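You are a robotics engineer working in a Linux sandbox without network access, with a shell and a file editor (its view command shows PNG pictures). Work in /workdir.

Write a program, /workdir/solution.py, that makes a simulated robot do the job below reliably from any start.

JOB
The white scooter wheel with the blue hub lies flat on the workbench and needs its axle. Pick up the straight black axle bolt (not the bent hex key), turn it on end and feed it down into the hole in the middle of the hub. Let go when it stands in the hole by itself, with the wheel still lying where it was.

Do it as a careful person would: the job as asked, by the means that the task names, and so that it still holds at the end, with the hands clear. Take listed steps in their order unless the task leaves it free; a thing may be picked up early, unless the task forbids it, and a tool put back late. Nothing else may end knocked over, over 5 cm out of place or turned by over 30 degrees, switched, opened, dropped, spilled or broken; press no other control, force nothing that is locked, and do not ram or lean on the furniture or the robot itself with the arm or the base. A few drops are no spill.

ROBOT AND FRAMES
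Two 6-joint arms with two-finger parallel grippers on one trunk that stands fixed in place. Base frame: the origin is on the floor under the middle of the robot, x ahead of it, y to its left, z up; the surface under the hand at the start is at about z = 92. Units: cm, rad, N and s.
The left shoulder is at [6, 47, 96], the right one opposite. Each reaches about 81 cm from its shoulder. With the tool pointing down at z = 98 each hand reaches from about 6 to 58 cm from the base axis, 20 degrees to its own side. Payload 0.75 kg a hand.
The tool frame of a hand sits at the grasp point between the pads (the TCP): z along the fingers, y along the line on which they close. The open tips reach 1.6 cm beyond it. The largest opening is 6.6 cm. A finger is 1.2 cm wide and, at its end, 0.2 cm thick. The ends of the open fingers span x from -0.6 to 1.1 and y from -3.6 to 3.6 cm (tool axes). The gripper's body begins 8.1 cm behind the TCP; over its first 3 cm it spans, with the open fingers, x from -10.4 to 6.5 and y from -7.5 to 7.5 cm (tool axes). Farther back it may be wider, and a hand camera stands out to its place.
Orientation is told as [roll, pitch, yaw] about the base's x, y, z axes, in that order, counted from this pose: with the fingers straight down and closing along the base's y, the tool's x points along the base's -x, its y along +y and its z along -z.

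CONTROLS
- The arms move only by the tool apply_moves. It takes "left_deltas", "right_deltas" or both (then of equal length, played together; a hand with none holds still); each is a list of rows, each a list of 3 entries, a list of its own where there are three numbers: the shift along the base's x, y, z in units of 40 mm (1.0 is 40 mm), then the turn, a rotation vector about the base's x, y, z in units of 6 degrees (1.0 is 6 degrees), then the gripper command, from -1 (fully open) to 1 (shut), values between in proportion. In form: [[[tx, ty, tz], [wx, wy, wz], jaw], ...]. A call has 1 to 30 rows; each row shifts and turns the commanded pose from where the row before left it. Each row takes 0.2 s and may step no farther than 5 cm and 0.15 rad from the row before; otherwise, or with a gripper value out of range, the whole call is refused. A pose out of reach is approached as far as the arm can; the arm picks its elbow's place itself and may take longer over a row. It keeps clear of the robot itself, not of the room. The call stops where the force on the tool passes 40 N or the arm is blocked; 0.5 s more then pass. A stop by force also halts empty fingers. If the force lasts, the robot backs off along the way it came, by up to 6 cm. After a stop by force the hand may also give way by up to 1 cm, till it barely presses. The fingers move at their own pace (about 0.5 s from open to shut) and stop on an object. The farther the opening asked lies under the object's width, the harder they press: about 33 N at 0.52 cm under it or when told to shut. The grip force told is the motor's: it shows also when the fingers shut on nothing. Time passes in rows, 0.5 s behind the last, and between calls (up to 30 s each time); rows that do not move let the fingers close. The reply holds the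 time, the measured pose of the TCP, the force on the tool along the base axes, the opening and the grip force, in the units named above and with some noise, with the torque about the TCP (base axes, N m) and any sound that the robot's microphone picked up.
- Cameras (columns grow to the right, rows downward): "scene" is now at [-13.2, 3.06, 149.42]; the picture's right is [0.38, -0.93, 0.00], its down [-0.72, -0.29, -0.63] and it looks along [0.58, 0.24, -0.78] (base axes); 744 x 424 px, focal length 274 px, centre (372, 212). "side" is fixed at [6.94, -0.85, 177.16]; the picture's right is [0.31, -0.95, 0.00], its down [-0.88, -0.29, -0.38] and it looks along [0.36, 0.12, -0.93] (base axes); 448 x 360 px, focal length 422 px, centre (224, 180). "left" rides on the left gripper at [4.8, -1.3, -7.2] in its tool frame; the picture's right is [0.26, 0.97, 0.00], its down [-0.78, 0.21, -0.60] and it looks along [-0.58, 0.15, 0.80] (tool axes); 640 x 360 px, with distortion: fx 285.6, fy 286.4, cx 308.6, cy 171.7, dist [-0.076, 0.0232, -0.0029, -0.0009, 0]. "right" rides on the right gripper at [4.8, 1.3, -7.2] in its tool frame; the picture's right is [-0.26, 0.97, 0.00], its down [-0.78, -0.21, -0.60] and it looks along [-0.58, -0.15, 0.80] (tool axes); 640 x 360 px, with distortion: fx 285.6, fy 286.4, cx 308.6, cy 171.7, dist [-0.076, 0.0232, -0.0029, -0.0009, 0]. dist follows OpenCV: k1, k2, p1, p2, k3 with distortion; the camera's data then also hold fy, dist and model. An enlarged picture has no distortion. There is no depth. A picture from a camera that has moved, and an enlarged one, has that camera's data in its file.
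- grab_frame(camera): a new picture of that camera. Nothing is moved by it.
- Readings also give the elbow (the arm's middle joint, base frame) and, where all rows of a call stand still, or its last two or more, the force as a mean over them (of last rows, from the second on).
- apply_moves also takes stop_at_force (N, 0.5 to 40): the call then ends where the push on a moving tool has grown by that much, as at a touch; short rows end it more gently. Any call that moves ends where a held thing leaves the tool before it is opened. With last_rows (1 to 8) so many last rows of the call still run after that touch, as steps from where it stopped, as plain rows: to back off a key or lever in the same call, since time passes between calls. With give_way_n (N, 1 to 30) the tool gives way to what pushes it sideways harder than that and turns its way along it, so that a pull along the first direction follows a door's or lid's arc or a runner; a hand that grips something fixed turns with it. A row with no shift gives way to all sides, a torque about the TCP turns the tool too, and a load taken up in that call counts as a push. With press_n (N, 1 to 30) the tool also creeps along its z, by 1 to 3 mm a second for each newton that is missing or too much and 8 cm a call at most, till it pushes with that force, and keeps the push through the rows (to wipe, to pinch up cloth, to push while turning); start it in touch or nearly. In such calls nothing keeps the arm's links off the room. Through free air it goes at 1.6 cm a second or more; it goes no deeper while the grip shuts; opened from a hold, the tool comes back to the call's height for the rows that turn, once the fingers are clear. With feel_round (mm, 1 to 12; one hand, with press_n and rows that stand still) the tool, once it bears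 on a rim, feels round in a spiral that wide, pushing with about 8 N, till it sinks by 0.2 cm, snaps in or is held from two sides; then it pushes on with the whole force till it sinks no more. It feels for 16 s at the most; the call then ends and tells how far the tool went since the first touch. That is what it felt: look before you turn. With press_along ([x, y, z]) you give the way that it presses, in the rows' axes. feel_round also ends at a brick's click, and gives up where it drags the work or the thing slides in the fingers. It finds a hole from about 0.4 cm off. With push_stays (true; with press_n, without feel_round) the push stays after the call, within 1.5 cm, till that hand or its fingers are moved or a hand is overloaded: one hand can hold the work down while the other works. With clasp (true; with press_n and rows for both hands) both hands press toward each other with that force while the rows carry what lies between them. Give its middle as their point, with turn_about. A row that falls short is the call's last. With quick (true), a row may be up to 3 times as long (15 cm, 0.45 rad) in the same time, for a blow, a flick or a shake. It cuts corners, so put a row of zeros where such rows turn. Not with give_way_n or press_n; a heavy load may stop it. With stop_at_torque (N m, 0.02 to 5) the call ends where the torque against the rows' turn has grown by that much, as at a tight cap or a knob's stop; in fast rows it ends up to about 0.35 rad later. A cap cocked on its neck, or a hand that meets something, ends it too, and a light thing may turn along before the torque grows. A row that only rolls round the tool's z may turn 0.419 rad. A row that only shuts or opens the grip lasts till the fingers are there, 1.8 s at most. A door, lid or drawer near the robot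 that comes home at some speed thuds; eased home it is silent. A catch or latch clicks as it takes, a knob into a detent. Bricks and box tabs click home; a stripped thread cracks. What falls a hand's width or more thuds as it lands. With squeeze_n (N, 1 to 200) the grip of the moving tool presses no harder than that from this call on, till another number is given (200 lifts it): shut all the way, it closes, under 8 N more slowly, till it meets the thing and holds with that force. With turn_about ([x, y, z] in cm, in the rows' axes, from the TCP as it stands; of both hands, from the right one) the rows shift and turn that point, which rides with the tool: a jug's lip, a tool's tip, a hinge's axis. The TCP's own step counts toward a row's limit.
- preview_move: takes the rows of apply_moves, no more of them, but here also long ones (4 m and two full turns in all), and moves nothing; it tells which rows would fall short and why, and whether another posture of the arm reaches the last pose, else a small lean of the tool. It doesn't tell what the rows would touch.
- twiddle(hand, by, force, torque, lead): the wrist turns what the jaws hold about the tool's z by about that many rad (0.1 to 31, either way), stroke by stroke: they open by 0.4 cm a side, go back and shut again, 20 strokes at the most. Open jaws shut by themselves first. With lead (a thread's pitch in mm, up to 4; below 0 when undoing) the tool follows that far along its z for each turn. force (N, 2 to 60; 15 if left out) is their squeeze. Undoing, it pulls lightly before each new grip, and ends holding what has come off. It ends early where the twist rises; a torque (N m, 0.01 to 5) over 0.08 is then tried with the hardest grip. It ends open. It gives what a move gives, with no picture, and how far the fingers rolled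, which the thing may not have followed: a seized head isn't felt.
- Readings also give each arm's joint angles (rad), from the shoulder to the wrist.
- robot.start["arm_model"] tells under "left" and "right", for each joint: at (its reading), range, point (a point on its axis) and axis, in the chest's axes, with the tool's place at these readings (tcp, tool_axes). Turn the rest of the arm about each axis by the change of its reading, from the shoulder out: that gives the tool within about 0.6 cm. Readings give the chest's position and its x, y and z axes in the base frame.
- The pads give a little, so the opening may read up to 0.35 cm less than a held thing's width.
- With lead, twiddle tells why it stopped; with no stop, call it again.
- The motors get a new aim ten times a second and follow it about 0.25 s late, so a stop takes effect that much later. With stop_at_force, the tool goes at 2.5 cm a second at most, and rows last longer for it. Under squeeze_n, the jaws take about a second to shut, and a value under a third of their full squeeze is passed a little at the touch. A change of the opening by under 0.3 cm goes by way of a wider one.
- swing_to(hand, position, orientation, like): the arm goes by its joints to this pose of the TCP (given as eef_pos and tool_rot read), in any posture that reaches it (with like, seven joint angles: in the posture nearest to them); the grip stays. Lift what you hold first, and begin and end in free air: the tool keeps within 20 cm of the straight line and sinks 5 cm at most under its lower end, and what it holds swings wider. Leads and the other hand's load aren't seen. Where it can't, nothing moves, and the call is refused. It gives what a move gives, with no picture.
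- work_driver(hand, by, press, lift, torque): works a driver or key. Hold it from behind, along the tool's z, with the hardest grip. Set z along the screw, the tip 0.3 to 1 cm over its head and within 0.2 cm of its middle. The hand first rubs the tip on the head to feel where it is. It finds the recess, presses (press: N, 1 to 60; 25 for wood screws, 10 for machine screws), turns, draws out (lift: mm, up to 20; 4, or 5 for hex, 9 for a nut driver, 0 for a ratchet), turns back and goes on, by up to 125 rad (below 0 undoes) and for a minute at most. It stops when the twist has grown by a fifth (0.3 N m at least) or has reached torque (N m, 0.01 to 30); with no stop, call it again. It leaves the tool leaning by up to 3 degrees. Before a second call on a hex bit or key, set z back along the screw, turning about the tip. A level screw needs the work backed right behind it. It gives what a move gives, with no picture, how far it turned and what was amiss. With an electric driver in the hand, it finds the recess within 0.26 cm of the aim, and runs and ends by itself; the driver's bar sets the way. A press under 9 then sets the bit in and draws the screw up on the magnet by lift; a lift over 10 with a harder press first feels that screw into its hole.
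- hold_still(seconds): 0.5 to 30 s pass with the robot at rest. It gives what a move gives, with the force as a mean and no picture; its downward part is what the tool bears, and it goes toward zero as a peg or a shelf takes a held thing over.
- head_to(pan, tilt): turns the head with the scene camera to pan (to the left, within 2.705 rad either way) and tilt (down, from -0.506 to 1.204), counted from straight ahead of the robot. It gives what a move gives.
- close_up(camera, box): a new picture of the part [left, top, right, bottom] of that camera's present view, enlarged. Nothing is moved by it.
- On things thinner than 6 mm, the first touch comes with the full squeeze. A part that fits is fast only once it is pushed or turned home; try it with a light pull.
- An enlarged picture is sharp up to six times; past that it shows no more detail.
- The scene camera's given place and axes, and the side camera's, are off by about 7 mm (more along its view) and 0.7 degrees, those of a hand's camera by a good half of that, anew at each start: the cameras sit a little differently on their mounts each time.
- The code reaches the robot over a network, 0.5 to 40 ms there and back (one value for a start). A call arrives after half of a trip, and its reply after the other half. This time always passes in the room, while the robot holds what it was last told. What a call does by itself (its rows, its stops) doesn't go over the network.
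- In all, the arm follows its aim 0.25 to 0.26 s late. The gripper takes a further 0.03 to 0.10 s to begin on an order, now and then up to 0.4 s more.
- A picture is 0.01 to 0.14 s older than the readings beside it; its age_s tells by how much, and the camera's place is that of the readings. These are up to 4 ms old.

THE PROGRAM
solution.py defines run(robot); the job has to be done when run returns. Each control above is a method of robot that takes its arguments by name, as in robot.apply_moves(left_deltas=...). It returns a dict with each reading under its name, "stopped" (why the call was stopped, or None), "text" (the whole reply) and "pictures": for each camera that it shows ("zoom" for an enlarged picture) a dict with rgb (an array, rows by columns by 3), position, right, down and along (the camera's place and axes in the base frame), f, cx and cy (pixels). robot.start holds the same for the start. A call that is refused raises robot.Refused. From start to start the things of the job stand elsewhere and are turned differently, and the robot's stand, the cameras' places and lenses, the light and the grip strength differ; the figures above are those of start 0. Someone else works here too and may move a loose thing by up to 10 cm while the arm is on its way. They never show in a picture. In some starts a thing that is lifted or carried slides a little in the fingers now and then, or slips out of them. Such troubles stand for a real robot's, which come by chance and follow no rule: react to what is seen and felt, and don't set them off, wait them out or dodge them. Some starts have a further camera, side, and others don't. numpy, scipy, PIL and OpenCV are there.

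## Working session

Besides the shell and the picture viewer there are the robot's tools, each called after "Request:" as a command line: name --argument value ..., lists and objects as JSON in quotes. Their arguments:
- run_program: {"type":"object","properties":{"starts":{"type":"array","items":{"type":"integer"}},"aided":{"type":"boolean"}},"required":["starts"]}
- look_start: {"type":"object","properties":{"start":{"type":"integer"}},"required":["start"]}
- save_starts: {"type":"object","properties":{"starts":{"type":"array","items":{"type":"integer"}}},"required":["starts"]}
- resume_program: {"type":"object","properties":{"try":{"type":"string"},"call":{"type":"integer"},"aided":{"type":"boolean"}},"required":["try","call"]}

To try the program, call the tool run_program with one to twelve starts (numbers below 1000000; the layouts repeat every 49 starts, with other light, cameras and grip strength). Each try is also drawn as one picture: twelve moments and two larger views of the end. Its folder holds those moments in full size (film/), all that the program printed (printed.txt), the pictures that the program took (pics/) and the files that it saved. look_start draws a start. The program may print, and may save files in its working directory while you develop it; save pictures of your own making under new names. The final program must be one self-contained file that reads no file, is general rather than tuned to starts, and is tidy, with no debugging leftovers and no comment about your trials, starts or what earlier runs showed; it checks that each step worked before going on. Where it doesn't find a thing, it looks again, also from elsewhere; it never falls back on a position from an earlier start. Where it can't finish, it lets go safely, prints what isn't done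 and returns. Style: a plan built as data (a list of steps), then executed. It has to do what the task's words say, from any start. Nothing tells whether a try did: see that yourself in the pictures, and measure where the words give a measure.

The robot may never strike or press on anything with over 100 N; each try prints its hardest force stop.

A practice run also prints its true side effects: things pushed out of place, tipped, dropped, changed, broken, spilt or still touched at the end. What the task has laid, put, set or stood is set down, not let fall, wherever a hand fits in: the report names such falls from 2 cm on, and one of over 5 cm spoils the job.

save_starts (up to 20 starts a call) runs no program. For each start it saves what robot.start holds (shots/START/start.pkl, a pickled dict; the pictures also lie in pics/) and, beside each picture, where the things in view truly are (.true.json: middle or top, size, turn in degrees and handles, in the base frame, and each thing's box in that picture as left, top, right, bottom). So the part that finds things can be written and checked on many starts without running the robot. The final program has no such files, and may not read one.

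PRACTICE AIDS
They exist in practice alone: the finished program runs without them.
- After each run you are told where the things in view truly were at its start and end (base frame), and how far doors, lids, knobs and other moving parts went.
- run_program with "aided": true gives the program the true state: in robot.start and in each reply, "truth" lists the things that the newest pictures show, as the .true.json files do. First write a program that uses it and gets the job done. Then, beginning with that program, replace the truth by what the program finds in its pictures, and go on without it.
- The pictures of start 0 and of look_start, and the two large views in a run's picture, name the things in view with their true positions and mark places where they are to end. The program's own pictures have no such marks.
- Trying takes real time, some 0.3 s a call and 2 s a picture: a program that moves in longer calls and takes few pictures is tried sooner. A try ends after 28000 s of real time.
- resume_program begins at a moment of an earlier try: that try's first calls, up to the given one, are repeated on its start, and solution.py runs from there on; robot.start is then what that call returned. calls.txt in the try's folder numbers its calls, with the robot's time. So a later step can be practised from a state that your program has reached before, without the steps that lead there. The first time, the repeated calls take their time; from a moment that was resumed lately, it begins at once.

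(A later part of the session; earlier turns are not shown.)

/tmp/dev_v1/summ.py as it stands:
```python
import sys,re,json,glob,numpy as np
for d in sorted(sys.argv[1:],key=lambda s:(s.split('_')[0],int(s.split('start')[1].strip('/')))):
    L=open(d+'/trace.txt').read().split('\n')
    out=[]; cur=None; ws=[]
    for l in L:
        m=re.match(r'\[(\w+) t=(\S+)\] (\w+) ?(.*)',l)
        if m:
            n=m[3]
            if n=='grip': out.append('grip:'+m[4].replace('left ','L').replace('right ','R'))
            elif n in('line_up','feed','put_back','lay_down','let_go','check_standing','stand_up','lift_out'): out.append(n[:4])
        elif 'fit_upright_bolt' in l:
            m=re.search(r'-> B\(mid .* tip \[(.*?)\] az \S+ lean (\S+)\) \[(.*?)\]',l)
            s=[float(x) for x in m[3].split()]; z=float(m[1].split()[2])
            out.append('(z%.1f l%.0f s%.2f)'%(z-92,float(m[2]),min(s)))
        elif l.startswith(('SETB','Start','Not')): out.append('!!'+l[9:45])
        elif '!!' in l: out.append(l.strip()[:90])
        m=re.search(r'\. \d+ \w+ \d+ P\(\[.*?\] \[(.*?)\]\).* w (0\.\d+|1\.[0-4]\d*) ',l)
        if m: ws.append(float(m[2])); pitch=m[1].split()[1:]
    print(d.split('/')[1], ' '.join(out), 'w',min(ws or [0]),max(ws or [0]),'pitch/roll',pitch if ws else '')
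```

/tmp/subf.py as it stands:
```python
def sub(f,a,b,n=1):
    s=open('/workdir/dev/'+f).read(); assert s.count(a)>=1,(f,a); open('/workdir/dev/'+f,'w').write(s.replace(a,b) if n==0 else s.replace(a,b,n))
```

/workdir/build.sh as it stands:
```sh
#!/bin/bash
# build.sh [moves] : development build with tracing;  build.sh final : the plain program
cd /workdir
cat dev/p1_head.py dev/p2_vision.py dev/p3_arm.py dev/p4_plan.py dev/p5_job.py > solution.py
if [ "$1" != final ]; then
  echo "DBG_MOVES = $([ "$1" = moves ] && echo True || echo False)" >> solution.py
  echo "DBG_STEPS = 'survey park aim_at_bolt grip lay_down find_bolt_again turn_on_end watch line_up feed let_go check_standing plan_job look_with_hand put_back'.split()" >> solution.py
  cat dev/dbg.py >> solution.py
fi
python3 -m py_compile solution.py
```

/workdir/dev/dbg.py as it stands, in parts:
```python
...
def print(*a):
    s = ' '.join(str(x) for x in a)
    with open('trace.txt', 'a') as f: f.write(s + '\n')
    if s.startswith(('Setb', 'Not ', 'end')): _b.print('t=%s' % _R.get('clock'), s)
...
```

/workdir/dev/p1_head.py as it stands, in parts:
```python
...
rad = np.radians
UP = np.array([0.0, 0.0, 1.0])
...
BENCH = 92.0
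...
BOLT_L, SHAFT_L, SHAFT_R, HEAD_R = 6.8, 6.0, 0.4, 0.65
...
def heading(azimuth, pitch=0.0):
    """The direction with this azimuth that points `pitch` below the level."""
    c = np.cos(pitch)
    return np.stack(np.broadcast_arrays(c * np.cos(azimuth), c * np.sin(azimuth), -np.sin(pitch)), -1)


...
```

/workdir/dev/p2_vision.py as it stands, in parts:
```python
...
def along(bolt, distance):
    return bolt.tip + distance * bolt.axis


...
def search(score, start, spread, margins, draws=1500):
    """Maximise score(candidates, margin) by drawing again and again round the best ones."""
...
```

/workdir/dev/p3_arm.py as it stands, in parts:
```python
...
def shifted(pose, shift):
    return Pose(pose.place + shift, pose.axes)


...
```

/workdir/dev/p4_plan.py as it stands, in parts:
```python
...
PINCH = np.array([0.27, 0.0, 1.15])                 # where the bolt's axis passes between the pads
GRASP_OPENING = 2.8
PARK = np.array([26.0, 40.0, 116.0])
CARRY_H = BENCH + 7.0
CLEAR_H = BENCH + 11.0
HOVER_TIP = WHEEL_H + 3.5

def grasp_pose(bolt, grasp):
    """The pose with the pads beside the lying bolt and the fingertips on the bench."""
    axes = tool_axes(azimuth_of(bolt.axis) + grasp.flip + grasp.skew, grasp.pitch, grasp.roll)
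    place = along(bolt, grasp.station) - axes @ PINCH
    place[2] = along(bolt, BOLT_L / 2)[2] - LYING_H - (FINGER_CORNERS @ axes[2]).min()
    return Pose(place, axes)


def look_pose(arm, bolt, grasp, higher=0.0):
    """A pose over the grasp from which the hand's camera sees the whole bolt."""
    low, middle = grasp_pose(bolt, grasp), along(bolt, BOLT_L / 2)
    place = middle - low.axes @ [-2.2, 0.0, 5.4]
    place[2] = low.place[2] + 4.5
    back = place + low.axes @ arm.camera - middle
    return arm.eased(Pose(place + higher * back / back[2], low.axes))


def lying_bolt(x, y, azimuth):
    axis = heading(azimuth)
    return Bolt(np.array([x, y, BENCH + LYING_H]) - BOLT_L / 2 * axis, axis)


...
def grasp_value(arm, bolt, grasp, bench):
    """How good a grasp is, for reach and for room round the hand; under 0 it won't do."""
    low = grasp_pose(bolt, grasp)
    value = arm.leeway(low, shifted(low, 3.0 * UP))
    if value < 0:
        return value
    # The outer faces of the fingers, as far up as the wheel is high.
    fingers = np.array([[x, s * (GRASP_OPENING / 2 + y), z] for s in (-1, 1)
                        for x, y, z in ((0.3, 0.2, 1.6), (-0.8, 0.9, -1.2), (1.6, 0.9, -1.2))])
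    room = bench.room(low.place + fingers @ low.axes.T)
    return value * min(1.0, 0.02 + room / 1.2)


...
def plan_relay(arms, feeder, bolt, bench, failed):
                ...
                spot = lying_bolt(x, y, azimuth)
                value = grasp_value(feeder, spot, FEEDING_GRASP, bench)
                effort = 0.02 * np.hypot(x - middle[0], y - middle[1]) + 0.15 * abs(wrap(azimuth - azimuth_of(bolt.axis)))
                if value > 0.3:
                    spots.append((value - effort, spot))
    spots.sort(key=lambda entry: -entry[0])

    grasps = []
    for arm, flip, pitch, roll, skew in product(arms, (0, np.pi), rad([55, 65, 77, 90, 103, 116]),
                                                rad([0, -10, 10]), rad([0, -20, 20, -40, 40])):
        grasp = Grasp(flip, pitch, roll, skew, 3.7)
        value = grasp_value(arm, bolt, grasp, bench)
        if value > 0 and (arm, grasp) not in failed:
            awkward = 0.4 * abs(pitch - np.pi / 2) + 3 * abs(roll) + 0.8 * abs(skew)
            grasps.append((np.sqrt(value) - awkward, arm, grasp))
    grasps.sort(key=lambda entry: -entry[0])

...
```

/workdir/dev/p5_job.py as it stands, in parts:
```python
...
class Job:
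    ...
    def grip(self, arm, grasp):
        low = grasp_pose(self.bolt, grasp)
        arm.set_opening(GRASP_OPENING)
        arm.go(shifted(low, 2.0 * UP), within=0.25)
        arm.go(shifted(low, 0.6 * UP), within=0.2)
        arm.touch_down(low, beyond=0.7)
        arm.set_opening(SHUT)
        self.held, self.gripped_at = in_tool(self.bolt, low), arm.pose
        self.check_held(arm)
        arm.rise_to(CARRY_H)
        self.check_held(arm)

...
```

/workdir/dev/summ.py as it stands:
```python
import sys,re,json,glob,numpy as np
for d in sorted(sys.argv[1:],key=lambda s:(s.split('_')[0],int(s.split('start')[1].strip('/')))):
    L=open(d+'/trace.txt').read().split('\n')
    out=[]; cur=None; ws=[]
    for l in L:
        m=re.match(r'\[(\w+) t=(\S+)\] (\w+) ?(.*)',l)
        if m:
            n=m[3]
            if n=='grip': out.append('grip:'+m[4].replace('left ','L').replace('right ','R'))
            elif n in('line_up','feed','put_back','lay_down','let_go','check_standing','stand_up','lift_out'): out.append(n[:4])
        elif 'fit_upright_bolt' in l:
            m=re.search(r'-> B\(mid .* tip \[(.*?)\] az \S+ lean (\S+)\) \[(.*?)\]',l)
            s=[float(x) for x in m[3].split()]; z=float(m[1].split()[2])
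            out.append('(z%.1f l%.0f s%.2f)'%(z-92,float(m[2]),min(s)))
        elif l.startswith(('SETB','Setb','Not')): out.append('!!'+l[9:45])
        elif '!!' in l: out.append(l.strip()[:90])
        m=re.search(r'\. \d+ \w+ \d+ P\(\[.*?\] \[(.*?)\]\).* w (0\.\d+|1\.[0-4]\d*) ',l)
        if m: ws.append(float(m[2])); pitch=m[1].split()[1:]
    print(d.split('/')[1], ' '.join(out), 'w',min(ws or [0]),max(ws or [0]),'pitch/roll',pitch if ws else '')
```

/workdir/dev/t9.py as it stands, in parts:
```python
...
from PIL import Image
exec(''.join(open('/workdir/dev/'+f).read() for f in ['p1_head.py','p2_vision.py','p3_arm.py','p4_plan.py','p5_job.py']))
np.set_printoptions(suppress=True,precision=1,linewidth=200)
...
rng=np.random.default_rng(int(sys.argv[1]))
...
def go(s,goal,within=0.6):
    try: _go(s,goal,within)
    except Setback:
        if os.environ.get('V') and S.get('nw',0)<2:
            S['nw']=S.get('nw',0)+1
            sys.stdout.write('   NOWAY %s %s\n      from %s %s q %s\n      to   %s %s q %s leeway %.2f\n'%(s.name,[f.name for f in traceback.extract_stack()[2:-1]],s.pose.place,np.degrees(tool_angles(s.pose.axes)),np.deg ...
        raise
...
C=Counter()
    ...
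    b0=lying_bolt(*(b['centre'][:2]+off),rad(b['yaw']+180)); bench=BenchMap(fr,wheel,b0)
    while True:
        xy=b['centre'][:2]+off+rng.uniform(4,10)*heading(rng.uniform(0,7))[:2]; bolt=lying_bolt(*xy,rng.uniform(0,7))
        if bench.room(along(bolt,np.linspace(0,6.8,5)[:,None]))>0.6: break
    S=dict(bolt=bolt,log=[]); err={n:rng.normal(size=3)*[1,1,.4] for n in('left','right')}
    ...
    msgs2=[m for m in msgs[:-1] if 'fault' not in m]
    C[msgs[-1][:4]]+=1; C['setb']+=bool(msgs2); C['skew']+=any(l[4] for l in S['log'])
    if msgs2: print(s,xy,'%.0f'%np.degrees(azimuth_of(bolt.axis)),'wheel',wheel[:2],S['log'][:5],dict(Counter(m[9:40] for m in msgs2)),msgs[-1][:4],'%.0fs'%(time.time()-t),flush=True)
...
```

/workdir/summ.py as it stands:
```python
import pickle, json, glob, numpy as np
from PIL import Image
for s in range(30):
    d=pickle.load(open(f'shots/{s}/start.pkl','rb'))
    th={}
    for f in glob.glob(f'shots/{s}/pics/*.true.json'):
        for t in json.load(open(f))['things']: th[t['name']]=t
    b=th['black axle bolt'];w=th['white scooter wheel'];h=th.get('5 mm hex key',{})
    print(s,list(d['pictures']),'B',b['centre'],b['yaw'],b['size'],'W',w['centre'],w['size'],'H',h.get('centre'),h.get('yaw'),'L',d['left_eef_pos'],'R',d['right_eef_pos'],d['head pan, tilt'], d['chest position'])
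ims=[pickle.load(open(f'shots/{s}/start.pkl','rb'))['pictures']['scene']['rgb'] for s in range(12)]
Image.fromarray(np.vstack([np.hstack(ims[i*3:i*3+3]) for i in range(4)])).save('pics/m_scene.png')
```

Request:
run_program --starts '[52,64,68,73,74,75,76,77,78,98,99,100]' --aided true

```text
start 52: the program ran to its end; ended at 67 s after 51 calls; force stops 0; side effects: axle was dragged, not carried; picture: runs/016_start52/film.png
truly, at the start (base frame, cm): black axle bolt middle [49.8, -3.8, 92.6], turned 52.0 degrees; white scooter wheel middle [55.0, 22.0, 93.2], turned -90.0 degrees; 5 mm hex key middle [62.0, 12.0, 92.2], turned -80.0 degrees; sponge middle [61.0, -17.0, 93.6]; sanding block middle [65.0, -3.0, 93.5], turned -5.0 degrees
truly, at the end (base frame, cm): black axle bolt middle [57.1, -0.4, 92.5], turned 61.0 degrees; white scooter wheel middle [55.0, 22.0, 93.2], turned -90.0 degrees; red wheel bearing middle [61.5, 45.3, 92.3], turned -90.0 degrees; red wheel bearing middle [61.5, 48.9, 92.3], turned -90.0 degrees; red wheel bearing middle [61.5, 52.5, 92.3], turned -90.0 degrees
truly, parts that move: heat gun switch slides from 0 (shut) to 14 (open) mm: -0 at the start, -0 to -0 on the way, -0 at the end
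t=19.8 Setback: the bolt is not where it was.
t=26.9 Setback: neither arm can bring the bolt to the wheel.
t=33.2 Setback: neither arm can bring the bolt to the wheel.
t=37.2 Setback: neither arm can bring the bolt to the wheel.
t=41.7 Setback: neither arm can bring the bolt to the wheel.
t=47.6 Setback: neither arm can bring the bolt to the wheel.
t=51.9 Setback: neither arm can bring the bolt to the wheel.
t=56.4 Setback: neither arm can bring the bolt to the wheel.
t=60.8 Setback: neither arm can bring the bolt to the wheel.
t=65.3 Setback: neither arm can bring the bolt to the wheel.
t=65.3 Not done: the bolt has not been stood in the hub.
t=65.3 end 51 65.3 (([57.1, -0.4, 92.5], 61.0, 30), [55.0, 22.0, 93.2])

start 64: the program ran to its end; ended at 111 s after 95 calls; force stops 0; side effects: none; picture: runs/016_start64/film.png
truly, at the start (base frame, cm): black axle bolt middle [47.6, -19.6, 92.6], turned 167.0 degrees; white scooter wheel middle [50.0, -3.0, 93.2], turned -90.0 degrees; ultrasonic bath power button middle [53.7, 55.5, 94.6], slid to -0.0 (shut 0.0, open 0.2); ultrasonic bath timer knob middle [53.1, 61.6, 95.2], turned to 0.0 degrees (shut 0.0, open 270.0); bath lid middle [62.7, 65.0, 111.6], turned -90.0 degrees; parts scale middle [64.0, 41.0, 92.9], turned -90.0 degrees; ultrasonic bath middle [62.7, 65.0, 101.0], turned -90.0 degrees; red wheel bearing middle [56.5, 27.5, 92.3], turned -90.0 degrees; sponge middle [56.0, -42.0, 93.6]; sanding block middle [60.0, -28.0, 93.5], turned -5.0 degrees; 5 mm hex key middle [57.0, -13.0, 92.2], turned -80.0 degrees; red wheel bearing middle [56.5, 20.3, 92.3], turned -90.0 degrees
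truly, at the end (base frame, cm): black axle bolt middle [49.9, -2.9, 95.4], turned 122.0 degrees; white scooter wheel middle [50.0, -3.0, 93.2], turned -90.0 degrees; sponge middle [56.0, -42.0, 93.6]; parts scale tare button middle [55.4, 35.5, 93.9], slid to -0.0 (shut 0.0, open 0.2); ultrasonic bath power button middle [53.7, 55.5, 94.6], slid to -0.0 (shut 0.0, open 0.2); ultrasonic bath timer knob middle [53.1, 61.6, 95.2], turned to 0.0 degrees (shut 0.0, open 270.0); red wheel bearing middle [56.5, 27.5, 92.3], turned -90.0 degrees; red wheel bearing middle [56.5, 23.9, 92.3], turned -90.0 degrees; sanding block middle [60.0, -28.0, 93.5], turned -5.0 degrees; red wheel bearing middle [56.5, 20.3, 92.3], turned -90.0 degrees
truly, parts that move: ultrasonic bath power button slides from 0 (shut) to 2 (open) mm: -0 at the start, -0 to -0 on the way, -0 at the end; ultrasonic bath timer knob turns from 0 (shut) to 270 (open) degrees: 0 at the start, 0 to 0 on the way, 0 at the end; parts scale tare button slides from 0 (shut) to 2 (open) mm: -0 at the start, -0 to -0 on the way, -0 at the end; roller drum turns from 0 (shut) to 360 (open) degrees: -0.2 at the start, -0.2 to -0.2 on the way, -0.2 at the end
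t=110.7 end 95 110.7 (([49.9, -2.9, 95.4], 122.0, 88), [50.0, -3.0, 93.2])

start 68: the program ran to its end; ended at 63 s after 54 calls; force stops 0; side effects: none; picture: runs/016_start68/film.png
truly, at the start (base frame, cm): black axle bolt middle [47.4, -23.3, 92.6], turned -75.0 degrees; white scooter wheel middle [55.0, 2.0, 93.2], turned -90.0 degrees; parts scale tare button middle [60.4, 40.5, 93.9], slid to -0.0 (shut 0.0, open 0.2); ultrasonic bath power button middle [58.7, 60.5, 94.6], slid to -0.0 (shut 0.0, open 0.2); ultrasonic bath timer knob middle [58.1, 66.6, 95.2], turned to 0.0 degrees (shut 0.0, open 270.0); red wheel bearing middle [61.5, 32.5, 92.3], turned -90.0 degrees; red wheel bearing middle [61.5, 28.9, 92.3], turned -90.0 degrees; parts scale middle [69.0, 46.0, 92.9], turned -90.0 degrees; bath lid middle [67.7, 70.0, 111.6], turned -90.0 degrees; red wheel bearing middle [61.5, 25.3, 92.3], turned -90.0 degrees; ultrasonic bath middle [67.7, 70.0, 101.0], turned -90.0 degrees; 5 mm hex key middle [62.0, -8.0, 92.2], turned -80.0 degrees; sponge middle [61.0, -37.0, 93.6]; sanding block middle [65.0, -23.0, 93.5], turned -5.0 degrees
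truly, at the end (base frame, cm): black axle bolt middle [55.1, 1.8, 95.4], turned -93.0 degrees; white scooter wheel middle [55.0, 2.0, 93.2], turned -90.0 degrees; parts scale tare button middle [60.4, 40.5, 93.9], slid to -0.0 (shut 0.0, open 0.2); sponge middle [61.0, -37.0, 93.6]; red wheel bearing middle [61.5, 32.5, 92.3], turned -90.0 degrees; red wheel bearing middle [61.5, 28.9, 92.3], turned -90.0 degrees
truly, parts that move: parts scale tare button slides from 0 (shut) to 2 (open) mm: -0 at the start, -0 to -0 on the way, -0 at the end; ultrasonic bath power button slides from 0 (shut) to 2 (open) mm: -0 at the start, -0 to -0 on the way, -0 at the end; ultrasonic bath timer knob turns from 0 (shut) to 270 (open) degrees: 0 at the start, 0 to 0 on the way, 0 at the end; heat gun switch slides from 0 (shut) to 14 (open) mm: -0 at the start, -0 to -0 on the way, -0 at the end; roller drum turns from 0 (shut) to 360 (open) degrees: -0.2 at the start, -0.2 to -0.2 on the way, -0.2 at the end
t=62.8 end 54 62.8 (([55.1, 1.8, 95.4], -93.0, 88), [55.0, 2.0, 93.2])

start 73: the program ran to its end; ended at 72 s after 61 calls; force stops 0; side effects: none; picture: runs/016_start73/film.png
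truly, at the start (base frame, cm): black axle bolt middle [44.8, -3.5, 92.6], turned 6.0 degrees; white scooter wheel middle [55.0, 2.0, 93.2], turned -90.0 degrees; 5 mm hex key middle [62.0, -8.0, 92.2], turned -80.0 degrees; red wheel bearing middle [61.5, 25.3, 92.3], turned -90.0 degrees; red wheel bearing middle [61.5, 28.9, 92.3], turned -90.0 degrees; sanding block middle [65.0, -23.0, 93.5], turned -5.0 degrees
truly, at the end (base frame, cm): black axle bolt middle [55.1, 1.9, 95.4], turned -99.0 degrees; white scooter wheel middle [55.0, 2.0, 93.2], turned -90.0 degrees; sponge middle [61.0, -37.0, 93.6]
truly, parts that move: parts scale tare button slides from 0 (shut) to 2 (open) mm: -0 at the start, -0 to -0 on the way, -0 at the end; ultrasonic bath power button slides from 0 (shut) to 2 (open) mm: -0 at the start, -0 to -0 on the way, -0 at the end; roller drum turns from 0 (shut) to 360 (open) degrees: -0.2 at the start, -0.2 to -0.2 on the way, -0.2 at the end
t=72.4 end 61 72.4 (([55.1, 1.9, 95.4], -99.0, 88), [55.0, 2.0, 93.2])

start 74: the program ran to its end; ended at 75 s after 65 calls; force stops 0; side effects: none; picture: runs/016_start74/film.png
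truly, at the start (base frame, cm): black axle bolt middle [40.6, -3.4, 92.6], turned -107.0 degrees; white scooter wheel middle [50.0, 22.0, 93.2], turned -90.0 degrees; 5 mm hex key middle [57.0, 12.0, 92.2], turned -80.0 degrees; sponge middle [56.0, -17.0, 93.6]; sanding block middle [60.0, -3.0, 93.5], turned -5.0 degrees; red wheel bearing middle [56.5, 45.3, 92.3], turned -90.0 degrees
truly, at the end (base frame, cm): black axle bolt middle [49.8, 22.0, 95.4], turned 111.0 degrees; white scooter wheel middle [50.0, 22.0, 93.2], turned -90.0 degrees; red wheel bearing middle [56.5, 45.3, 92.3], turned -90.0 degrees; red wheel bearing middle [56.5, 48.9, 92.3], turned -90.0 degrees; red wheel bearing middle [56.5, 52.5, 92.3], turned -90.0 degrees; heat gun switch middle [62.6, -40.2, 97.2], slid to -0.0 (shut 0.0, open 1.4); parts scale tare button middle [55.4, 60.5, 93.9], slid to -0.0 (shut 0.0, open 0.2); sponge middle [56.0, -17.0, 93.6]
truly, parts that move: heat gun switch slides from 0 (shut) to 14 (open) mm: -0 at the start, -0 to -0 on the way, -0 at the end; roller drum turns from 0 (shut) to 360 (open) degrees: -0.2 at the start, -0.2 to -0.2 on the way, -0.2 at the end; parts scale tare button slides from 0 (shut) to 2 (open) mm: -0 at the start, -0 to -0 on the way, -0 at the end
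t=74.5 end 65 74.5 (([49.8, 22.0, 95.4], 111.0, 88), [50.0, 22.0, 93.2])

start 75: the program ran to its end; ended at 107 s after 90 calls; force stops 0; side effects: none; picture: runs/016_start75/film.png
truly, at the start (base frame, cm): black axle bolt middle [46.4, -8.7, 92.6], turned -149.0 degrees; white scooter wheel middle [55.0, 2.0, 93.2], turned -90.0 degrees; 5 mm hex key middle [62.0, -8.0, 92.2], turned -80.0 degrees; red wheel bearing middle [61.5, 25.3, 92.3], turned -90.0 degrees
truly, at the end (base frame, cm): black axle bolt middle [54.8, 2.1, 95.4], turned 131.0 degrees; white scooter wheel middle [55.0, 2.0, 93.2], turned -90.0 degrees; parts scale tare button middle [60.4, 40.5, 93.9], slid to -0.0 (shut 0.0, open 0.2); sponge middle [61.0, -37.0, 93.6]; red wheel bearing middle [61.5, 32.5, 92.3], turned -90.0 degrees; red wheel bearing middle [61.5, 28.9, 92.3], turned -90.0 degrees; ultrasonic bath power button middle [58.7, 60.5, 94.6], slid to -0.0 (shut 0.0, open 0.2)
truly, parts that move: parts scale tare button slides from 0 (shut) to 2 (open) mm: -0 at the start, -0 to -0 on the way, -0 at the end; roller drum turns from 0 (shut) to 360 (open) degrees: -0.2 at the start, -0.2 to -0.2 on the way, -0.2 at the end; ultrasonic bath power button slides from 0 (shut) to 2 (open) mm: -0 at the start, -0 to -0 on the way, -0 at the end
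t=106.9 end 90 106.9 (([54.8, 2.1, 95.4], 131.0, 88), [55.0, 2.0, 93.2])

start 76: the program ran to its end; ended at 119 s after 98 calls; force stops 0; side effects: none; picture: runs/016_start76/film.png
truly, at the start (base frame, cm): black axle bolt middle [43.5, -8.6, 92.6], turned 15.0 degrees; white scooter wheel middle [55.0, 12.0, 93.2], turned -90.0 degrees; 5 mm hex key middle [62.0, 2.0, 92.2], turned -80.0 degrees; sponge middle [61.0, -27.0, 93.6]; sanding block middle [65.0, -13.0, 93.5], turned -5.0 degrees
truly, at the end (base frame, cm): black axle bolt middle [55.0, 12.0, 95.4], turned 77.0 degrees; white scooter wheel middle [55.0, 12.0, 93.2], turned -90.0 degrees; parts scale tare button middle [60.4, 50.5, 93.9], slid to -0.0 (shut 0.0, open 0.2); red wheel bearing middle [61.5, 38.9, 92.3], turned -90.0 degrees; red wheel bearing middle [61.5, 42.5, 92.3], turned -90.0 degrees; red wheel bearing middle [61.5, 35.3, 92.3], turned -90.0 degrees; sponge middle [61.0, -27.0, 93.6]
truly, parts that move: parts scale tare button slides from 0 (shut) to 2 (open) mm: -0 at the start, -0 to -0 on the way, -0 at the end; roller drum turns from 0 (shut) to 360 (open) degrees: -0.2 at the start, -0.2 to -0.2 on the way, -0.2 at the end
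t=119.5 end 98 119.5 (([55.0, 12.0, 95.4], 77.0, 88), [55.0, 12.0, 93.2])

start 77: the program ran to its end; ended at 70 s after 65 calls; force stops 0; side effects: none; picture: runs/016_start77/film.png
truly, at the start (base frame, cm): black axle bolt middle [47.2, -21.7, 92.6], turned 159.0 degrees; white scooter wheel middle [50.0, -3.0, 93.2], turned -90.0 degrees; sponge middle [56.0, -42.0, 93.6]; sanding block middle [60.0, -28.0, 93.5], turned -5.0 degrees; 5 mm hex key middle [57.0, -13.0, 92.2], turned -80.0 degrees; red wheel bearing middle [56.5, 20.3, 92.3], turned -90.0 degrees; red wheel bearing middle [56.5, 23.9, 92.3], turned -90.0 degrees; red wheel bearing middle [56.5, 27.5, 92.3], turned -90.0 degrees
truly, at the end (base frame, cm): black axle bolt middle [50.1, -3.1, 95.4], turned -97.0 degrees; white scooter wheel middle [50.0, -3.0, 93.2], turned -90.0 degrees; sponge middle [56.0, -42.0, 93.6]; red wheel bearing middle [56.5, 27.5, 92.3], turned -90.0 degrees; red wheel bearing middle [56.5, 23.9, 92.3], turned -90.0 degrees; sanding block middle [60.0, -28.0, 93.5], turned -5.0 degrees; red wheel bearing middle [56.5, 20.3, 92.3], turned -90.0 degrees; parts scale middle [64.0, 41.0, 92.9], turned -90.0 degrees; bath lid middle [62.7, 65.0, 111.6], turned -90.0 degrees
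truly, parts that move: ultrasonic bath timer knob turns from 0 (shut) to 270 (open) degrees: 0 at the start, 0 to 0 on the way, 0 at the end; parts scale tare button slides from 0 (shut) to 2 (open) mm: -0 at the start, -0 to -0 on the way, -0 at the end; roller drum turns from 0 (shut) to 360 (open) degrees: -0.2 at the start, -0.2 to -0.2 on the way, -0.2 at the end
t=70.4 end 65 70.4 (([50.1, -3.1, 95.4], -97.0, 88), [50.0, -3.0, 93.2])

start 78: the program ran to its end; ended at 145 s after 123 calls; force stops 0; side effects: none; picture: runs/016_start78/film.png
truly, at the start (base frame, cm): black axle bolt middle [39.1, 6.5, 92.6], turned 115.0 degrees; white scooter wheel middle [50.0, 22.0, 93.2], turned -90.0 degrees; 5 mm hex key middle [57.0, 12.0, 92.2], turned -80.0 degrees; red wheel bearing middle [56.5, 45.3, 92.3], turned -90.0 degrees; heat gun switch middle [62.6, -40.2, 97.2], slid to -0.0 (shut 0.0, open 1.4); red wheel bearing middle [56.5, 48.9, 92.3], turned -90.0 degrees; red wheel bearing middle [56.5, 52.5, 92.3], turned -90.0 degrees; heat gun cord middle [64.6, -57.2, 93.0]; heat gun middle [63.8, -33.5, 95.1], turned -90.0 degrees
truly, at the end (base frame, cm): black axle bolt middle [50.0, 22.1, 95.4], turned 83.0 degrees; white scooter wheel middle [50.0, 22.0, 93.2], turned -90.0 degrees; red wheel bearing middle [56.5, 45.3, 92.3], turned -90.0 degrees; red wheel bearing middle [56.5, 48.9, 92.3], turned -90.0 degrees; red wheel bearing middle [56.5, 52.5, 92.3], turned -90.0 degrees; heat gun switch middle [62.6, -40.2, 97.2], slid to -0.0 (shut 0.0, open 1.4); parts scale tare button middle [55.4, 60.5, 93.9], slid to -0.0 (shut 0.0, open 0.2); sponge middle [56.0, -17.0, 93.6]
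truly, parts that move: heat gun switch slides from 0 (shut) to 14 (open) mm: -0 at the start, -0 to -0 on the way, -0 at the end; roller drum turns from 0 (shut) to 360 (open) degrees: -0.2 at the start, -0.2 to -0.2 on the way, -0.2 at the end; parts scale tare button slides from 0 (shut) to 2 (open) mm: -0 at the start, -0 to -0 on the way, -0 at the end
t=25.2 Setback: the bolt is not between the fingers.
t=144.8 end 123 144.8 (([50.0, 22.1, 95.4], 83.0, 88), [50.0, 22.0, 93.2])

start 98: the program ran to its end; ended at 129 s after 110 calls; force stops 0; side effects: none; picture: runs/016_start98/film.png
truly, at the start (base frame, cm): black axle bolt middle [34.3, 3.4, 92.6], turned -160.0 degrees; white scooter wheel middle [50.0, 7.0, 93.2], turned -90.0 degrees; 5 mm hex key middle [57.0, -3.0, 92.2], turned -80.0 degrees; sanding block middle [60.0, -18.0, 93.5], turned -5.0 degrees; red wheel bearing middle [56.5, 30.3, 92.3], turned -90.0 degrees; sponge middle [56.0, -32.0, 93.6]; red wheel bearing middle [56.5, 33.9, 92.3], turned -90.0 degrees; red wheel bearing middle [56.5, 37.5, 92.3], turned -90.0 degrees
truly, at the end (base frame, cm): black axle bolt middle [49.9, 7.1, 95.4], turned 131.0 degrees; white scooter wheel middle [50.0, 7.0, 93.2], turned -90.0 degrees; parts scale tare button middle [55.4, 45.5, 93.9], slid to -0.0 (shut 0.0, open 0.2); sponge middle [56.0, -32.0, 93.6]; red wheel bearing middle [56.5, 37.5, 92.3], turned -90.0 degrees; red wheel bearing middle [56.5, 33.9, 92.3], turned -90.0 degrees; red wheel bearing middle [56.5, 30.3, 92.3], turned -90.0 degrees; ultrasonic bath power button middle [53.7, 65.5, 94.6], slid to -0.0 (shut 0.0, open 0.2); heat gun switch middle [62.6, -55.2, 97.2], slid to -0.0 (shut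 0.0, open 1.4)
truly, parts that move: parts scale tare button slides from 0 (shut) to 2 (open) mm: -0 at the start, -0 to -0 on the way, -0 at the end; ultrasonic bath power button slides from 0 (shut) to 2 (open) mm: -0 at the start, -0 to -0 on the way, -0 at the end; heat gun switch slides from 0 (shut) to 14 (open) mm: -0 at the start, -0 to -0 on the way, -0 at the end; roller drum turns from 0 (shut) to 360 (open) degrees: -0.2 at the start, -0.2 to -0.2 on the way, -0.2 at the end
t=17.1 Setback: the bolt is not where it was.
t=128.8 end 110 128.8 (([49.9, 7.1, 95.4], 131.0, 88), [50.0, 7.0, 93.2])

start 99: the program ran to its end; ended at 148 s after 132 calls; force stops 1, the hardest at 40 N; side effects: none; picture: runs/016_start99/film.png
truly, at the start (base frame, cm): black axle bolt middle [39.0, 13.2, 92.6], turned -180.0 degrees; white scooter wheel middle [50.0, 17.0, 93.2], turned -90.0 degrees; red wheel bearing middle [56.5, 40.3, 92.3], turned -90.0 degrees; red wheel bearing middle [56.5, 43.9, 92.3], turned -90.0 degrees; heat gun switch middle [62.6, -45.2, 97.2], slid to -0.0 (shut 0.0, open 1.4); 5 mm hex key middle [57.0, 7.0, 92.2], turned -80.0 degrees; sponge middle [56.0, -22.0, 93.6]; heat gun middle [63.8, -38.5, 95.1], turned -90.0 degrees; heat gun cord middle [64.6, -62.2, 93.0]
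truly, at the end (base frame, cm): black axle bolt middle [49.7, 17.0, 95.4], turned 145.0 degrees; white scooter wheel middle [50.0, 17.0, 93.2], turned -90.0 degrees; red wheel bearing middle [56.5, 40.3, 92.3], turned -90.0 degrees; red wheel bearing middle [56.5, 43.9, 92.3], turned -90.0 degrees; red wheel bearing middle [56.5, 47.5, 92.3], turned -90.0 degrees; parts scale tare button middle [55.4, 55.5, 93.9], slid to -0.0 (shut 0.0, open 0.2); sponge middle [56.0, -22.0, 93.6]; heat gun switch middle [62.6, -45.2, 97.2], slid to -0.0 (shut 0.0, open 1.4)
truly, parts that move: heat gun switch slides from 0 (shut) to 14 (open) mm: -0 at the start, -0 to -0 on the way, -0 at the end; roller drum turns from 0 (shut) to 360 (open) degrees: -0.2 at the start, -0.2 to -0.2 on the way, -0.2 at the end; parts scale tare button slides from 0 (shut) to 2 (open) mm: -0 at the start, -0 to -0 on the way, -0 at the end
t=11.5 Setback: the bolt is not where it was.
t=37.9 Setback: the left arm's move ended early: stopped in row 1 (left hand): the force on the tool passed its limit at 40 N (the readings are from after the stop); the commanded pose is now the measured one.
t=147.7 end 132 147.7 (([49.7, 17.0, 95.4], 145.0, 88), [50.0, 17.0, 93.2])

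start 100: the program ran to its end; ended at 123 s after 103 calls; force stops 0; side effects: none; picture: runs/016_start100/film.png
truly, at the start (base frame, cm): black axle bolt middle [44.5, -1.9, 92.6], turned -52.0 degrees; white scooter wheel middle [55.0, 2.0, 93.2], turned -90.0 degrees; 5 mm hex key middle [62.0, -8.0, 92.2], turned -80.0 degrees; red wheel bearing middle [61.5, 25.3, 92.3], turned -90.0 degrees; sanding block middle [65.0, -23.0, 93.5], turned -5.0 degrees; red wheel bearing middle [61.5, 28.9, 92.3], turned -90.0 degrees
truly, at the end (base frame, cm): black axle bolt middle [54.8, 2.0, 95.4], turned 127.0 degrees; white scooter wheel middle [55.0, 2.0, 93.2], turned -90.0 degrees; parts scale tare button middle [60.4, 40.5, 93.9], slid to -0.0 (shut 0.0, open 0.2); sponge middle [61.0, -37.0, 93.6]; red wheel bearing middle [61.5, 32.5, 92.3], turned -90.0 degrees; ultrasonic bath power button middle [58.7, 60.5, 94.6], slid to -0.0 (shut 0.0, open 0.2); red wheel bearing middle [61.5, 28.9, 92.3], turned -90.0 degrees
truly, parts that move: parts scale tare button slides from 0 (shut) to 2 (open) mm: -0 at the start, -0 to -0 on the way, -0 at the end; roller drum turns from 0 (shut) to 360 (open) degrees: -0.2 at the start, -0.2 to -0.2 on the way, -0.2 at the end; ultrasonic bath power button slides from 0 (shut) to 2 (open) mm: -0 at the start, -0 to -0 on the way, -0 at the end
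t=122.7 end 103 122.7 (([54.8, 2.0, 95.4], 127.0, 88), [55.0, 2.0, 93.2])
```

```bash
cd /workdir && python3 dev/summ.py runs/016_* | cut -c1-330; grep -B14 'Setback: the left' runs/016_start99/trace.txt | cut -c1-200; echo; grep -B8 'Setback: the bolt is not betw' runs/016_start78/trace.txt | cut -c1-200; grep -v '^      \.' runs/016_start52/trace.txt | sed -n 11,32p | cut -c1-200
```

```text
016_start52 !!the bolt is not where it was. !!neither arm can bring the bolt to th !!neither arm can bring the bolt to th !!neither arm can bring the bolt to th !!neither arm can bring the bolt to th !!neither arm can bring the bolt to th !!neither arm can bring the bolt to th !!neither arm can bring the bolt to th !!neither arm
016_start64 grip:RG(0,90,0,0) lay_ grip:LG(0,116,0,0) line (z5.7 l2 s0.67) (z3.2 l0 s0.70) feed (z0.1 l1 s0.47) let_ chec (z-0.1 l0 s0.71) w 0.56 0.7 pitch/roll ['28.2', '-2.4']
016_start68 grip:RG(0,116,0,0) line (z6.1 l2 s0.63) (z3.3 l0 s0.64) feed (z-0.1 l0 s0.45) let_ chec (z-0.1 l0 s0.71) w 0.55 0.56 pitch/roll ['29.4', '3.']
016_start73 grip:RG(0,116,0,0) line (z4.9 l3 s0.65) (z3.1 l3 s0.67) (z3.3 l0 s0.65) feed (z-0.0 l1 s0.49) let_ chec (z-0.1 l0 s0.68) w 0.58 0.59 pitch/roll ['28.5', '-0.5']
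016_start74 grip:LG(0,116,0,0) line (z6.2 l5 s0.50) (z3.5 l2 s0.58) (z3.5 l0 s0.59) feed (z0.3 l1 s0.39) let_ chec (z-0.1 l1 s0.69) w 0.58 0.58 pitch/roll ['28.6', '-7.6']
016_start75 grip:RG(0,77,0,0) lay_ grip:LG(0,116,0,0) line (z4.9 l2 s0.59) (z3.3 l0 s0.64) feed (z-0.1 l3 s0.47) let_ chec (z-0.0 l0 s0.68) w 0.56 0.67 pitch/roll ['25.', '-2.9']
016_start76 grip:RG(0,90,0,0) lay_ grip:LG(0,116,0,0) line (z6.0 l1 s0.57) (z3.2 l2 s0.57) feed (z-0.1 l2 s0.42) let_ chec (z-0.1 l0 s0.68) w 0.57 0.69 pitch/roll ['28.5', '-0.7']
016_start77 grip:RG(0,116,0,0) line (z6.1 l7 s0.61) (z3.7 l2 s0.63) (z3.2 l0 s0.60) feed (z-0.0 l3 s0.43) let_ chec (z-0.1 l0 s0.68) w 0.58 0.59 pitch/roll ['30.4', '-3.3']
016_start78 grip:LG(0,77,0,0) !!the bolt is not between the fingers. grip:LG(0,65,0,0) lay_ grip:LG(0,116,0,0) line (z4.9 l1 s0.62) (z3.2 l0 s0.63) feed (z0.2 l3 s0.46) let_ chec (z-0.1 l1 s0.69) w 0.02 0.72 pitch/roll ['28.4', '-0.7']
016_start98 !!the bolt is not where it was. grip:RG(0,90,0,0) lay_ grip:LG(0,116,0,0) line (z5.6 l2 s0.65) (z3.5 l1 s0.64) feed (z-0.2 l3 s0.46) let_ chec (z-0.0 l0 s0.67) w 0.64 0.68 pitch/roll ['27.', '-0.2']
016_start99 !!the bolt is not where it was. grip:LG(0,90,0,0) !! 33 stopped in row 1 (left hand): the force on the tool passed its limit at 40 N (the re !!the left arm's move ended early: sto grip:LG(0,90,0,0) lay_ grip:LG(0,116,0,0) line (z4.9 l8 s0.61) (z3.1 l1 s0.58) feed (z-0.1 l3 s0.41) let_ chec (z-0.0 l0 s0.64) w 0.63 0.6
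016_start100 grip:LG(180,65,0,0) lay_ grip:LG(0,116,0,0) line (z6.2 l4 s0.54) (z3.4 l1 s0.64) feed (z-0.0 l1 s0.45) let_ chec (z-0.1 l0 s0.69) w 0.59 0.67 pitch/roll ['30.3', '0.3']
      . 23 left 2 P([35.92  6.49 95.05] [ 1.4 89.9 -0.5]) aim- [ 0.39 -0.39  0.09] w 2.81 F [-11.6, 14.9, -2.8] 
     go left P([35.9   6.42 94.86] [ 1.7 90.   0. ]) miss [0.02 0.07 0.19] [-0.5 -0.1 -0.3] calls 1 w 2.81
      . 24 left 1 P([36.1   6.38 93.8 ] [ 2.  89.7 -0.2]) aim- [-0.06 -0.12 -0.68] w 2.82 F [3.5, -3.7, 15.2] 
      . 25 left 1 P([36.09  6.39 93.8 ] [ 1.8 89.4 -0.1]) aim- [-0.25 -0.09 -1.02] w 2.82 F [9.7, -11.0, 18.5] 
      . 26 left 1 P([36.07  6.39 93.81] [ 1.6 89.2 -0.5]) aim- [-0.51 -0.12 -1.37] w 2.83 F [10.4, -12.0, 22.0] 
      . 27 left 1 P([36.07  6.42 93.82] [ 1.6 89.6 -0.6]) aim- [-0.57 -0.27 -1.31] w 2.8 F [-5.0, 11.4, 8.6] 
      . 28 left 1 P([36.08  6.41 93.82] [ 1.6 89.9 -0.3]) aim- [-0.76 -0.26 -1.67] w 2.8 F [-1.8, 8.8, 11.7] 
     go left P([35.9   6.42 93.46] [ 1.7 90.   0. ]) miss [ 0.18 -0.01  0.36] [-0.3 -0.1 -0.1] calls 5 w 2.8
      . 29 left 1 P([36.09  6.43 93.82] [ 1.6 89.9 -0.2]) aim- [-1.16  0.03 -2.26] w 2.79 F [12.5, -8.2, 23.7] 
      . 30 left 1 P([36.1   6.43 93.81] [ 2.1 89.6 -0.1]) aim- [-1.27 -0.1  -2.46] w 2.8 F [16.5, -13.4, 28.1] 
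      . 31 left 1 P([36.06  6.46 93.79] [ 1.8 89.5 -0.1]) aim- [-1.44 -0.13 -2.63] w 2.77 F [15.3, -11.2, 25.8] 
      . 32 left 1 P([36.05  6.48 93.8 ] [ 1.8 89.5 -0.1]) aim- [-1.7  -0.05 -2.82] w 2.76 F [19.1, -13.3, 26.8] 
    !! 33 stopped in row 1 (left hand): the force on the tool passed its limit at 40 N (the readings are from after the stop); the commanded pose is now the measured one ['stopped in row 1 (left hand)
      . 33 left 1 P([36.05  6.45 93.79] [ 1.6 89.6 -0.2]) aim- [0. 0. 0.] w 2.8 F [-1.9, 3.2, -1.4] 
Setback: the left arm's move ended early: stopped in row 1 (left hand): the force on the tool passed its limit at 40 N (the readings are from after the stop); the commanded pose is now the measured on

     go left P([38.93  5.59 94.75] [-65.8  77.    0. ]) miss [ 0.01  0.06 -0.16] [0.3 0.  0. ] calls 2 w 2.81
      . 16 left 1 P([39.03  5.59 94.47] [-65.7  77.1   0.2]) aim- [ 0.12 -0.1  -0.23] w 2.81 F [2.4, -3.3, 5.7] 
      . 17 left 1 P([38.93  5.56 94.17] [-65.7  76.9  -0.3]) aim- [ 0.12 -0.07 -0.21] w 2.81 F [8.1, -9.9, 13.7] 
      . 18 left 1 P([38.94  5.57 94.18] [-65.9  76.7   0. ]) aim- [ 0.17  0.01 -0.42] w 2.83 F [9.1, -9.3, 14.8] 
      . 19 left 1 P([38.94  5.57 94.18] [-66.   76.6   0.1]) aim- [ 0.15  0.03 -0.64] w 2.83 F [7.8, -8.3, 16.3] 
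      . 20 left 1 P([38.92  5.57 94.18] [-66.   76.6   0.1]) aim- [-0.    0.24 -0.98] w 2.78 F [2.3, -4.0, 12.3] 
      . 21 left 1 P([38.91  5.57 94.19] [-65.9  76.6  -0.1]) aim- [ 0.14 -0.08 -0.23] w 2.78 F [-2.2, 1.3, 3.2] 
      . 22 left 3 P([38.5   5.41 94.17] [-66.2  76.9  -0.7]) aim- [ 0.55  0.08 -0.21] w 0.02 F [-11.3, 10.3, 0.0] ([47.0, 3.9, 92.5], 118.0, 30)
Setback: the bolt is not between the fingers.
[6 t=6.9] plan_job 
[6 t=6.9] aim_at_bolt right G(180,55,0,0)
     go right P([ 46.15 -11.9  101.72] [54.1 55.   0. ]) miss [ 0.04  0.27 -0.25] [0.1 0.3 0.6] calls 2 w 6.6
    9 fit_lying_bolt  -> B(mid [49.74 -3.69 91.9 ] tip [51.66 -0.88 91.78] az 55.5 lean 88.0) 0.60 | true (([49.8, -3.8, 92.6], 52.0, 1), [55.0, 22.0, 93.2])
     go right P([46.96 -7.73 97.57] [55.5 55.   0. ]) miss [-0.07 -0.22  0.15] [-0.  -0.2 -0.1] calls 1 w 6.6
    11 fit_lying_bolt  -> B(mid [53.06 -1.91 91.94] tip [54.6   1.12 91.82] az 63.1 lean 88.0) 0.73 | true (([54.3, -1.9, 92.5], 60.0, 30), [55.0, 22.0, 93.2])
     go right P([50.85 -6.28 97.6 ] [63.1 55.   0. ]) miss [-0.24 -0.13 -0.24] [-0.3  0.5 -0.6] calls 1 w 6.6
    13 fit_lying_bolt  -> B(mid [57.3   0.51 91.84] tip [58.7   3.61 91.72] az 65.7 lean 88.0) 0.71 | true (([57.1, -0.4, 92.5], 61.0, 30), [55.0, 22.0, 93.2])
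Setback: the bolt is not where it was.
[13 t=19.8] park left
[13 t=19.8] park right
     go right P([ 50.61  -6.41 103.  ] [62.5 55.5  0.3]) miss [ 0.31  0.13 -0.31] [-0.2  0.1 -0.2] calls 1 w 6.6
     go right P([ 26. -40. 116.] [-0. 90.  0.]) miss [ 0.18 -0.37  1.09] [ 0.7 -2.8 -0.4] calls 1 w 6.6
[15 t=25.9] survey 
    18 fit_lying_bolt  -> B(mid [ 62.98 -51.2   92.55] tip [ 62.74 -54.59  92.43] az -93.9 lean 88.0) 0.46 | true (([57.1, -0.4, 92.5], 61.0, 30), [55.0, 22.0, 93.2])
    18 fit_lying_bolt  -> B(mid [59.72 -0.58 92.55] tip [61.26  2.45 92.43] az 63.2 lean 88.0) 0.60 | true (([57.1, -0.4, 92.5], 61.0, 30), [55.0, 22.0, 93.2])
    19 fit_lying_bolt  -> B(mid [59.7  -0.56 92.55] tip [61.21  2.48 92.43] az 63.6 lean 88.0) 0.84 | true (([57.1, -0.4, 92.5], 61.0, 30), [55.0, 22.0, 93.2])
    19 dark_width  -> 0.88 | true 
    19 dark_width  -> 1.38 | true 
[19 t=26.9] plan_job 
Setback: neither arm can bring the bolt to the wheel.
[19 t=26.9] park left
```

```bash
cd /workdir && python3 - <<'EOF'
import re,glob,numpy as np
D=[]
for f in sorted(glob.glob('/workdir/runs/01[01356]_start*/trace.txt')):
    step=None; k=0
    for l in open(f):
        m=re.match(r'\[\w+ t=\S+\] (\w+) (.*)',l)
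        if m: step=m[1]; k=0; g=m[2]
        m=re.search(r'go \w+ P\(\[(.*?)\]',l)
        if m and step=='grip':
            k+=1
            if k==1: low=float(m[1].split()[2])-2
        m=re.search(r'\. \d+ \w+ \d+ P\(\[(.*?)\].* w (0\.[5-7]\d*) ',l)
        if m and step=='grip' and k==2:
            D.append((round(float(m[1].split()[2])-low,2),round(low,1),f.split('/')[3][4:],g)); k=9
print(len(D)); print(sorted(D)[:8]); print(sorted(D)[-10:]); print(np.std([d[0] for d in D]),np.mean([d[0] for d in D]))
EOF
grep -B14 '\] grip' runs/016_start99/trace.txt | grep -v '^      \.' | head -12 | cut -c1-200
```

```text
115
[(-0.36, 94.0, 'start56', 'left G(0,116,0,0)'), (-0.3, 93.7, 'start29', 'left G(0,116,0)'), (-0.3, 94.3, 'start25', 'right G(0,77,0)'), (-0.29, 94.0, 'start60', 'right G(0,116,0,0)'), (-0.24, 93.9, 'start98', 'left G(0,116,0,0)'), (-0.21, 93.9, 'start69', 'right G(0,116,0,0)'), (-0.21, 94.5, 'start5', 'right G(0,116,0)'), (-0.19, 94.3, 'start10', 'right G(0,65,0)')]
[(0.48, 93.2, 'start52', 'right G(180,65,0,0)'), (0.49, 93.3, 'start61', 'right G(0,90,0,0)'), (0.54, 93.2, 'start49', 'right G(0,90,0)'), (0.55, 93.1, 'start27', 'right G(180,77,0)'), (0.63, 93.1, 'start14', 'right G(0,90,0)'), (0.64, 93.2, 'start62', 'right G(0,65,0,0)'), (0.72, 93.2, 'start66', 'right G(180,77,0,0)'), (0.76, 92.9, 'start63', 'right G(0,77,0,0)'), (0.8, 92.7, 'start71', 'right G(0,65,0,0)'), (0.91, 92.9, 'start99', 'left G(0,90,0,0)')]
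0.24876700101490726 0.07860869565217392
    15 dark_width  -> 1.54 | true 
    15 dark_width  -> 1.10 | true 
    16 fit_lying_bolt  -> B(mid [34.45  5.1  92.55] tip [31.06  5.38 92.43] az 175.4 lean 88.0) 0.64 | true (([34.9, 4.8, 92.5], 176.0, 30), [50.0, 17.0, 93.2])
    16 dark_width  -> 0.92 | true 
    16 dark_width  -> 1.18 | true 
[16 t=17.0] plan_job 
[16 t=17.0] aim_at_bolt left G(0,90,0,0)
     go left P([ 30.29   5.07 101.6 ] [-4.6 90.   0. ]) miss [-0.18 -0.14 -0.31] [ 0.3  0.1 -0.5] calls 2 w 6.57
    19 fit_lying_bolt  -> B(mid [34.87  6.77 91.97] tip [31.47  6.7  91.85] az -178.9 lean 88.0) 0.61 | true (([34.9, 4.8, 92.5], 176.0, 30), [50.0, 17.0, 93.2])
     go left P([32.67  6.73 97.52] [ 1.1 90.   0. ]) miss [ 0.03 -0.04  0.09] [ 0.1  0.3 -0.1] calls 1 w 6.57
    21 fit_lying_bolt  -> B(mid [35.33  6.4  91.81] tip [31.93  6.3  91.69] az -178.3 lean 88.0) 0.66 | true (([34.9, 4.8, 92.5], 176.0, 30), [50.0, 17.0, 93.2])
[21 t=27.2] grip left G(0,90,0,0)
```

```bash
cd /workdir && cat > /tmp/patch.py <<'EOF'
from subf import sub
sub('p5_job.py','arm.go(shifted(low, 2.0 * UP), within=0.25)\n        arm.go(shifted(low, 0.6 * UP), within=0.2)','arm.go(shifted(low, 2.4 * UP), within=0.25)\n        arm.go(shifted(low, 1.2 * UP), within=0.2)')
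sub('p4_plan.py','''    low, middle = grasp_pose(bolt, grasp), along(bolt, BOLT_L / 2)
''','''    low = grasp_pose(bolt, grasp._replace(pitch=max(grasp.pitch, rad(55))))
    middle = along(bolt, BOLT_L / 2)
''')
sub('p4_plan.py','''    # The outer faces of the fingers, as far up as the wheel is high.
    fingers = np.array([[x, s * (GRASP_OPENING / 2 + y), z] for s in (-1, 1)
                        for x, y, z in ((0.3, 0.2, 1.6), (-0.8, 0.9, -1.2), (1.6, 0.9, -1.2))])
    room = bench.room(low.place + fingers @ low.axes.T)
''','''    outline = low.place + HAND_OUTLINE @ low.axes.T
    room = bench.room(outline[outline[:, 2] < BENCH + 3.5])
''')
sub('p4_plan.py','''GRASP_OPENING = 2.8
''','''GRASP_OPENING = 2.8
# The outer faces of the fingers at that opening, and the edge of the gripper's body on its camera's side.
HAND_OUTLINE = np.array([[x, side * y, z] for side in (-1, 1) for x, y, z in (
    (0.3, 1.6, 1.6), (-0.8, 2.3, -1.2), (1.6, 2.3, -1.2), (6.5, 2.0, -8.1), (6.5, 6.0, -8.1))])
''')
sub('p4_plan.py','rad([55, 65, 77, 90, 103, 116])','rad([42, 55, 65, 77, 90, 103, 116])')
sub('t9.py',"bolt=lying_bolt(*xy,rng.uniform(0,7))","bolt=lying_bolt(*xy,rng.uniform(0,7))\n        if os.environ.get('FAR'): xy=b['centre'][:2]+off+[2.5,0]+10*heading(rng.uniform(-1.3,1.3))[:2]; bolt=lying_bolt(*xy,rng.uniform(0,7))")
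sub('t9.py',"if bench.room(along(bolt,np.linspace(0,6.8,5)[:,None]))>0.6: break","tries+=1\n        if bench.room(along(bolt,np.linspace(0,6.8,5)[:,None]))>0.6 or tries>3000: break")
sub('t9.py',"    while True:\n","    tries=0\n    while True:\n")
sub('t9.py',"C['skew']+=","C['flat']+=any(l[2]<50 for l in S['log']); C['skew']+=")
EOF
python3 /tmp/patch.py; (FAR=1 timeout 550 python3 dev/t9.py 5 150 > /tmp/t9a.txt 2>&1 & timeout 550 python3 dev/t9.py 6 200 > /tmp/t9b.txt 2>&1; wait; cut -c1-250 /tmp/t9a.txt /tmp/t9b.txt); ./build.sh moves
```

```text
21 [ 65.  -11.8] 172 wheel [51.2  6.9] [('r', 180, 42, 0, 0), ('r', 180, 42, 0, 0), ('r', 180, 42, 0, 20), ('l', 0, 116, 0, 0)] {'the right arm has no way to its': 2} Done 8s
22 [ 49.3 -10.4] -59 wheel [50.9  7.6] [('r', 0, 116, 0, 0), ('r', 0, 116, 0, 0), ('r', 180, 65, 0, -20), ('l', 0, 116, 0, 0), ('l', 0, 116, 0, 0)] {'the right arm has no way to its': 2} Done 2s
Counter({'Done': 150, 'flat': 34, 'skew': 23, 'setb': 2}) [0. 0. 0. 0. 0. 0. 0. 0.]
Counter({'Done': 200, 'flat': 10, 'skew': 9, 'setb': 0}) [0. 0. 0. 0. 0. 0. 0. 0.]
```

```bash
cd /workdir && ./build.sh moves && sed -i 's/rad(\[42, 55, 65, 77, 90, 103, 116\])/rad([42])/' solution.py && grep -n 'rad(\[42' solution.py
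```

```text
668:    for arm, flip, pitch, roll, skew in product(arms, (0, np.pi), rad([42]),
```

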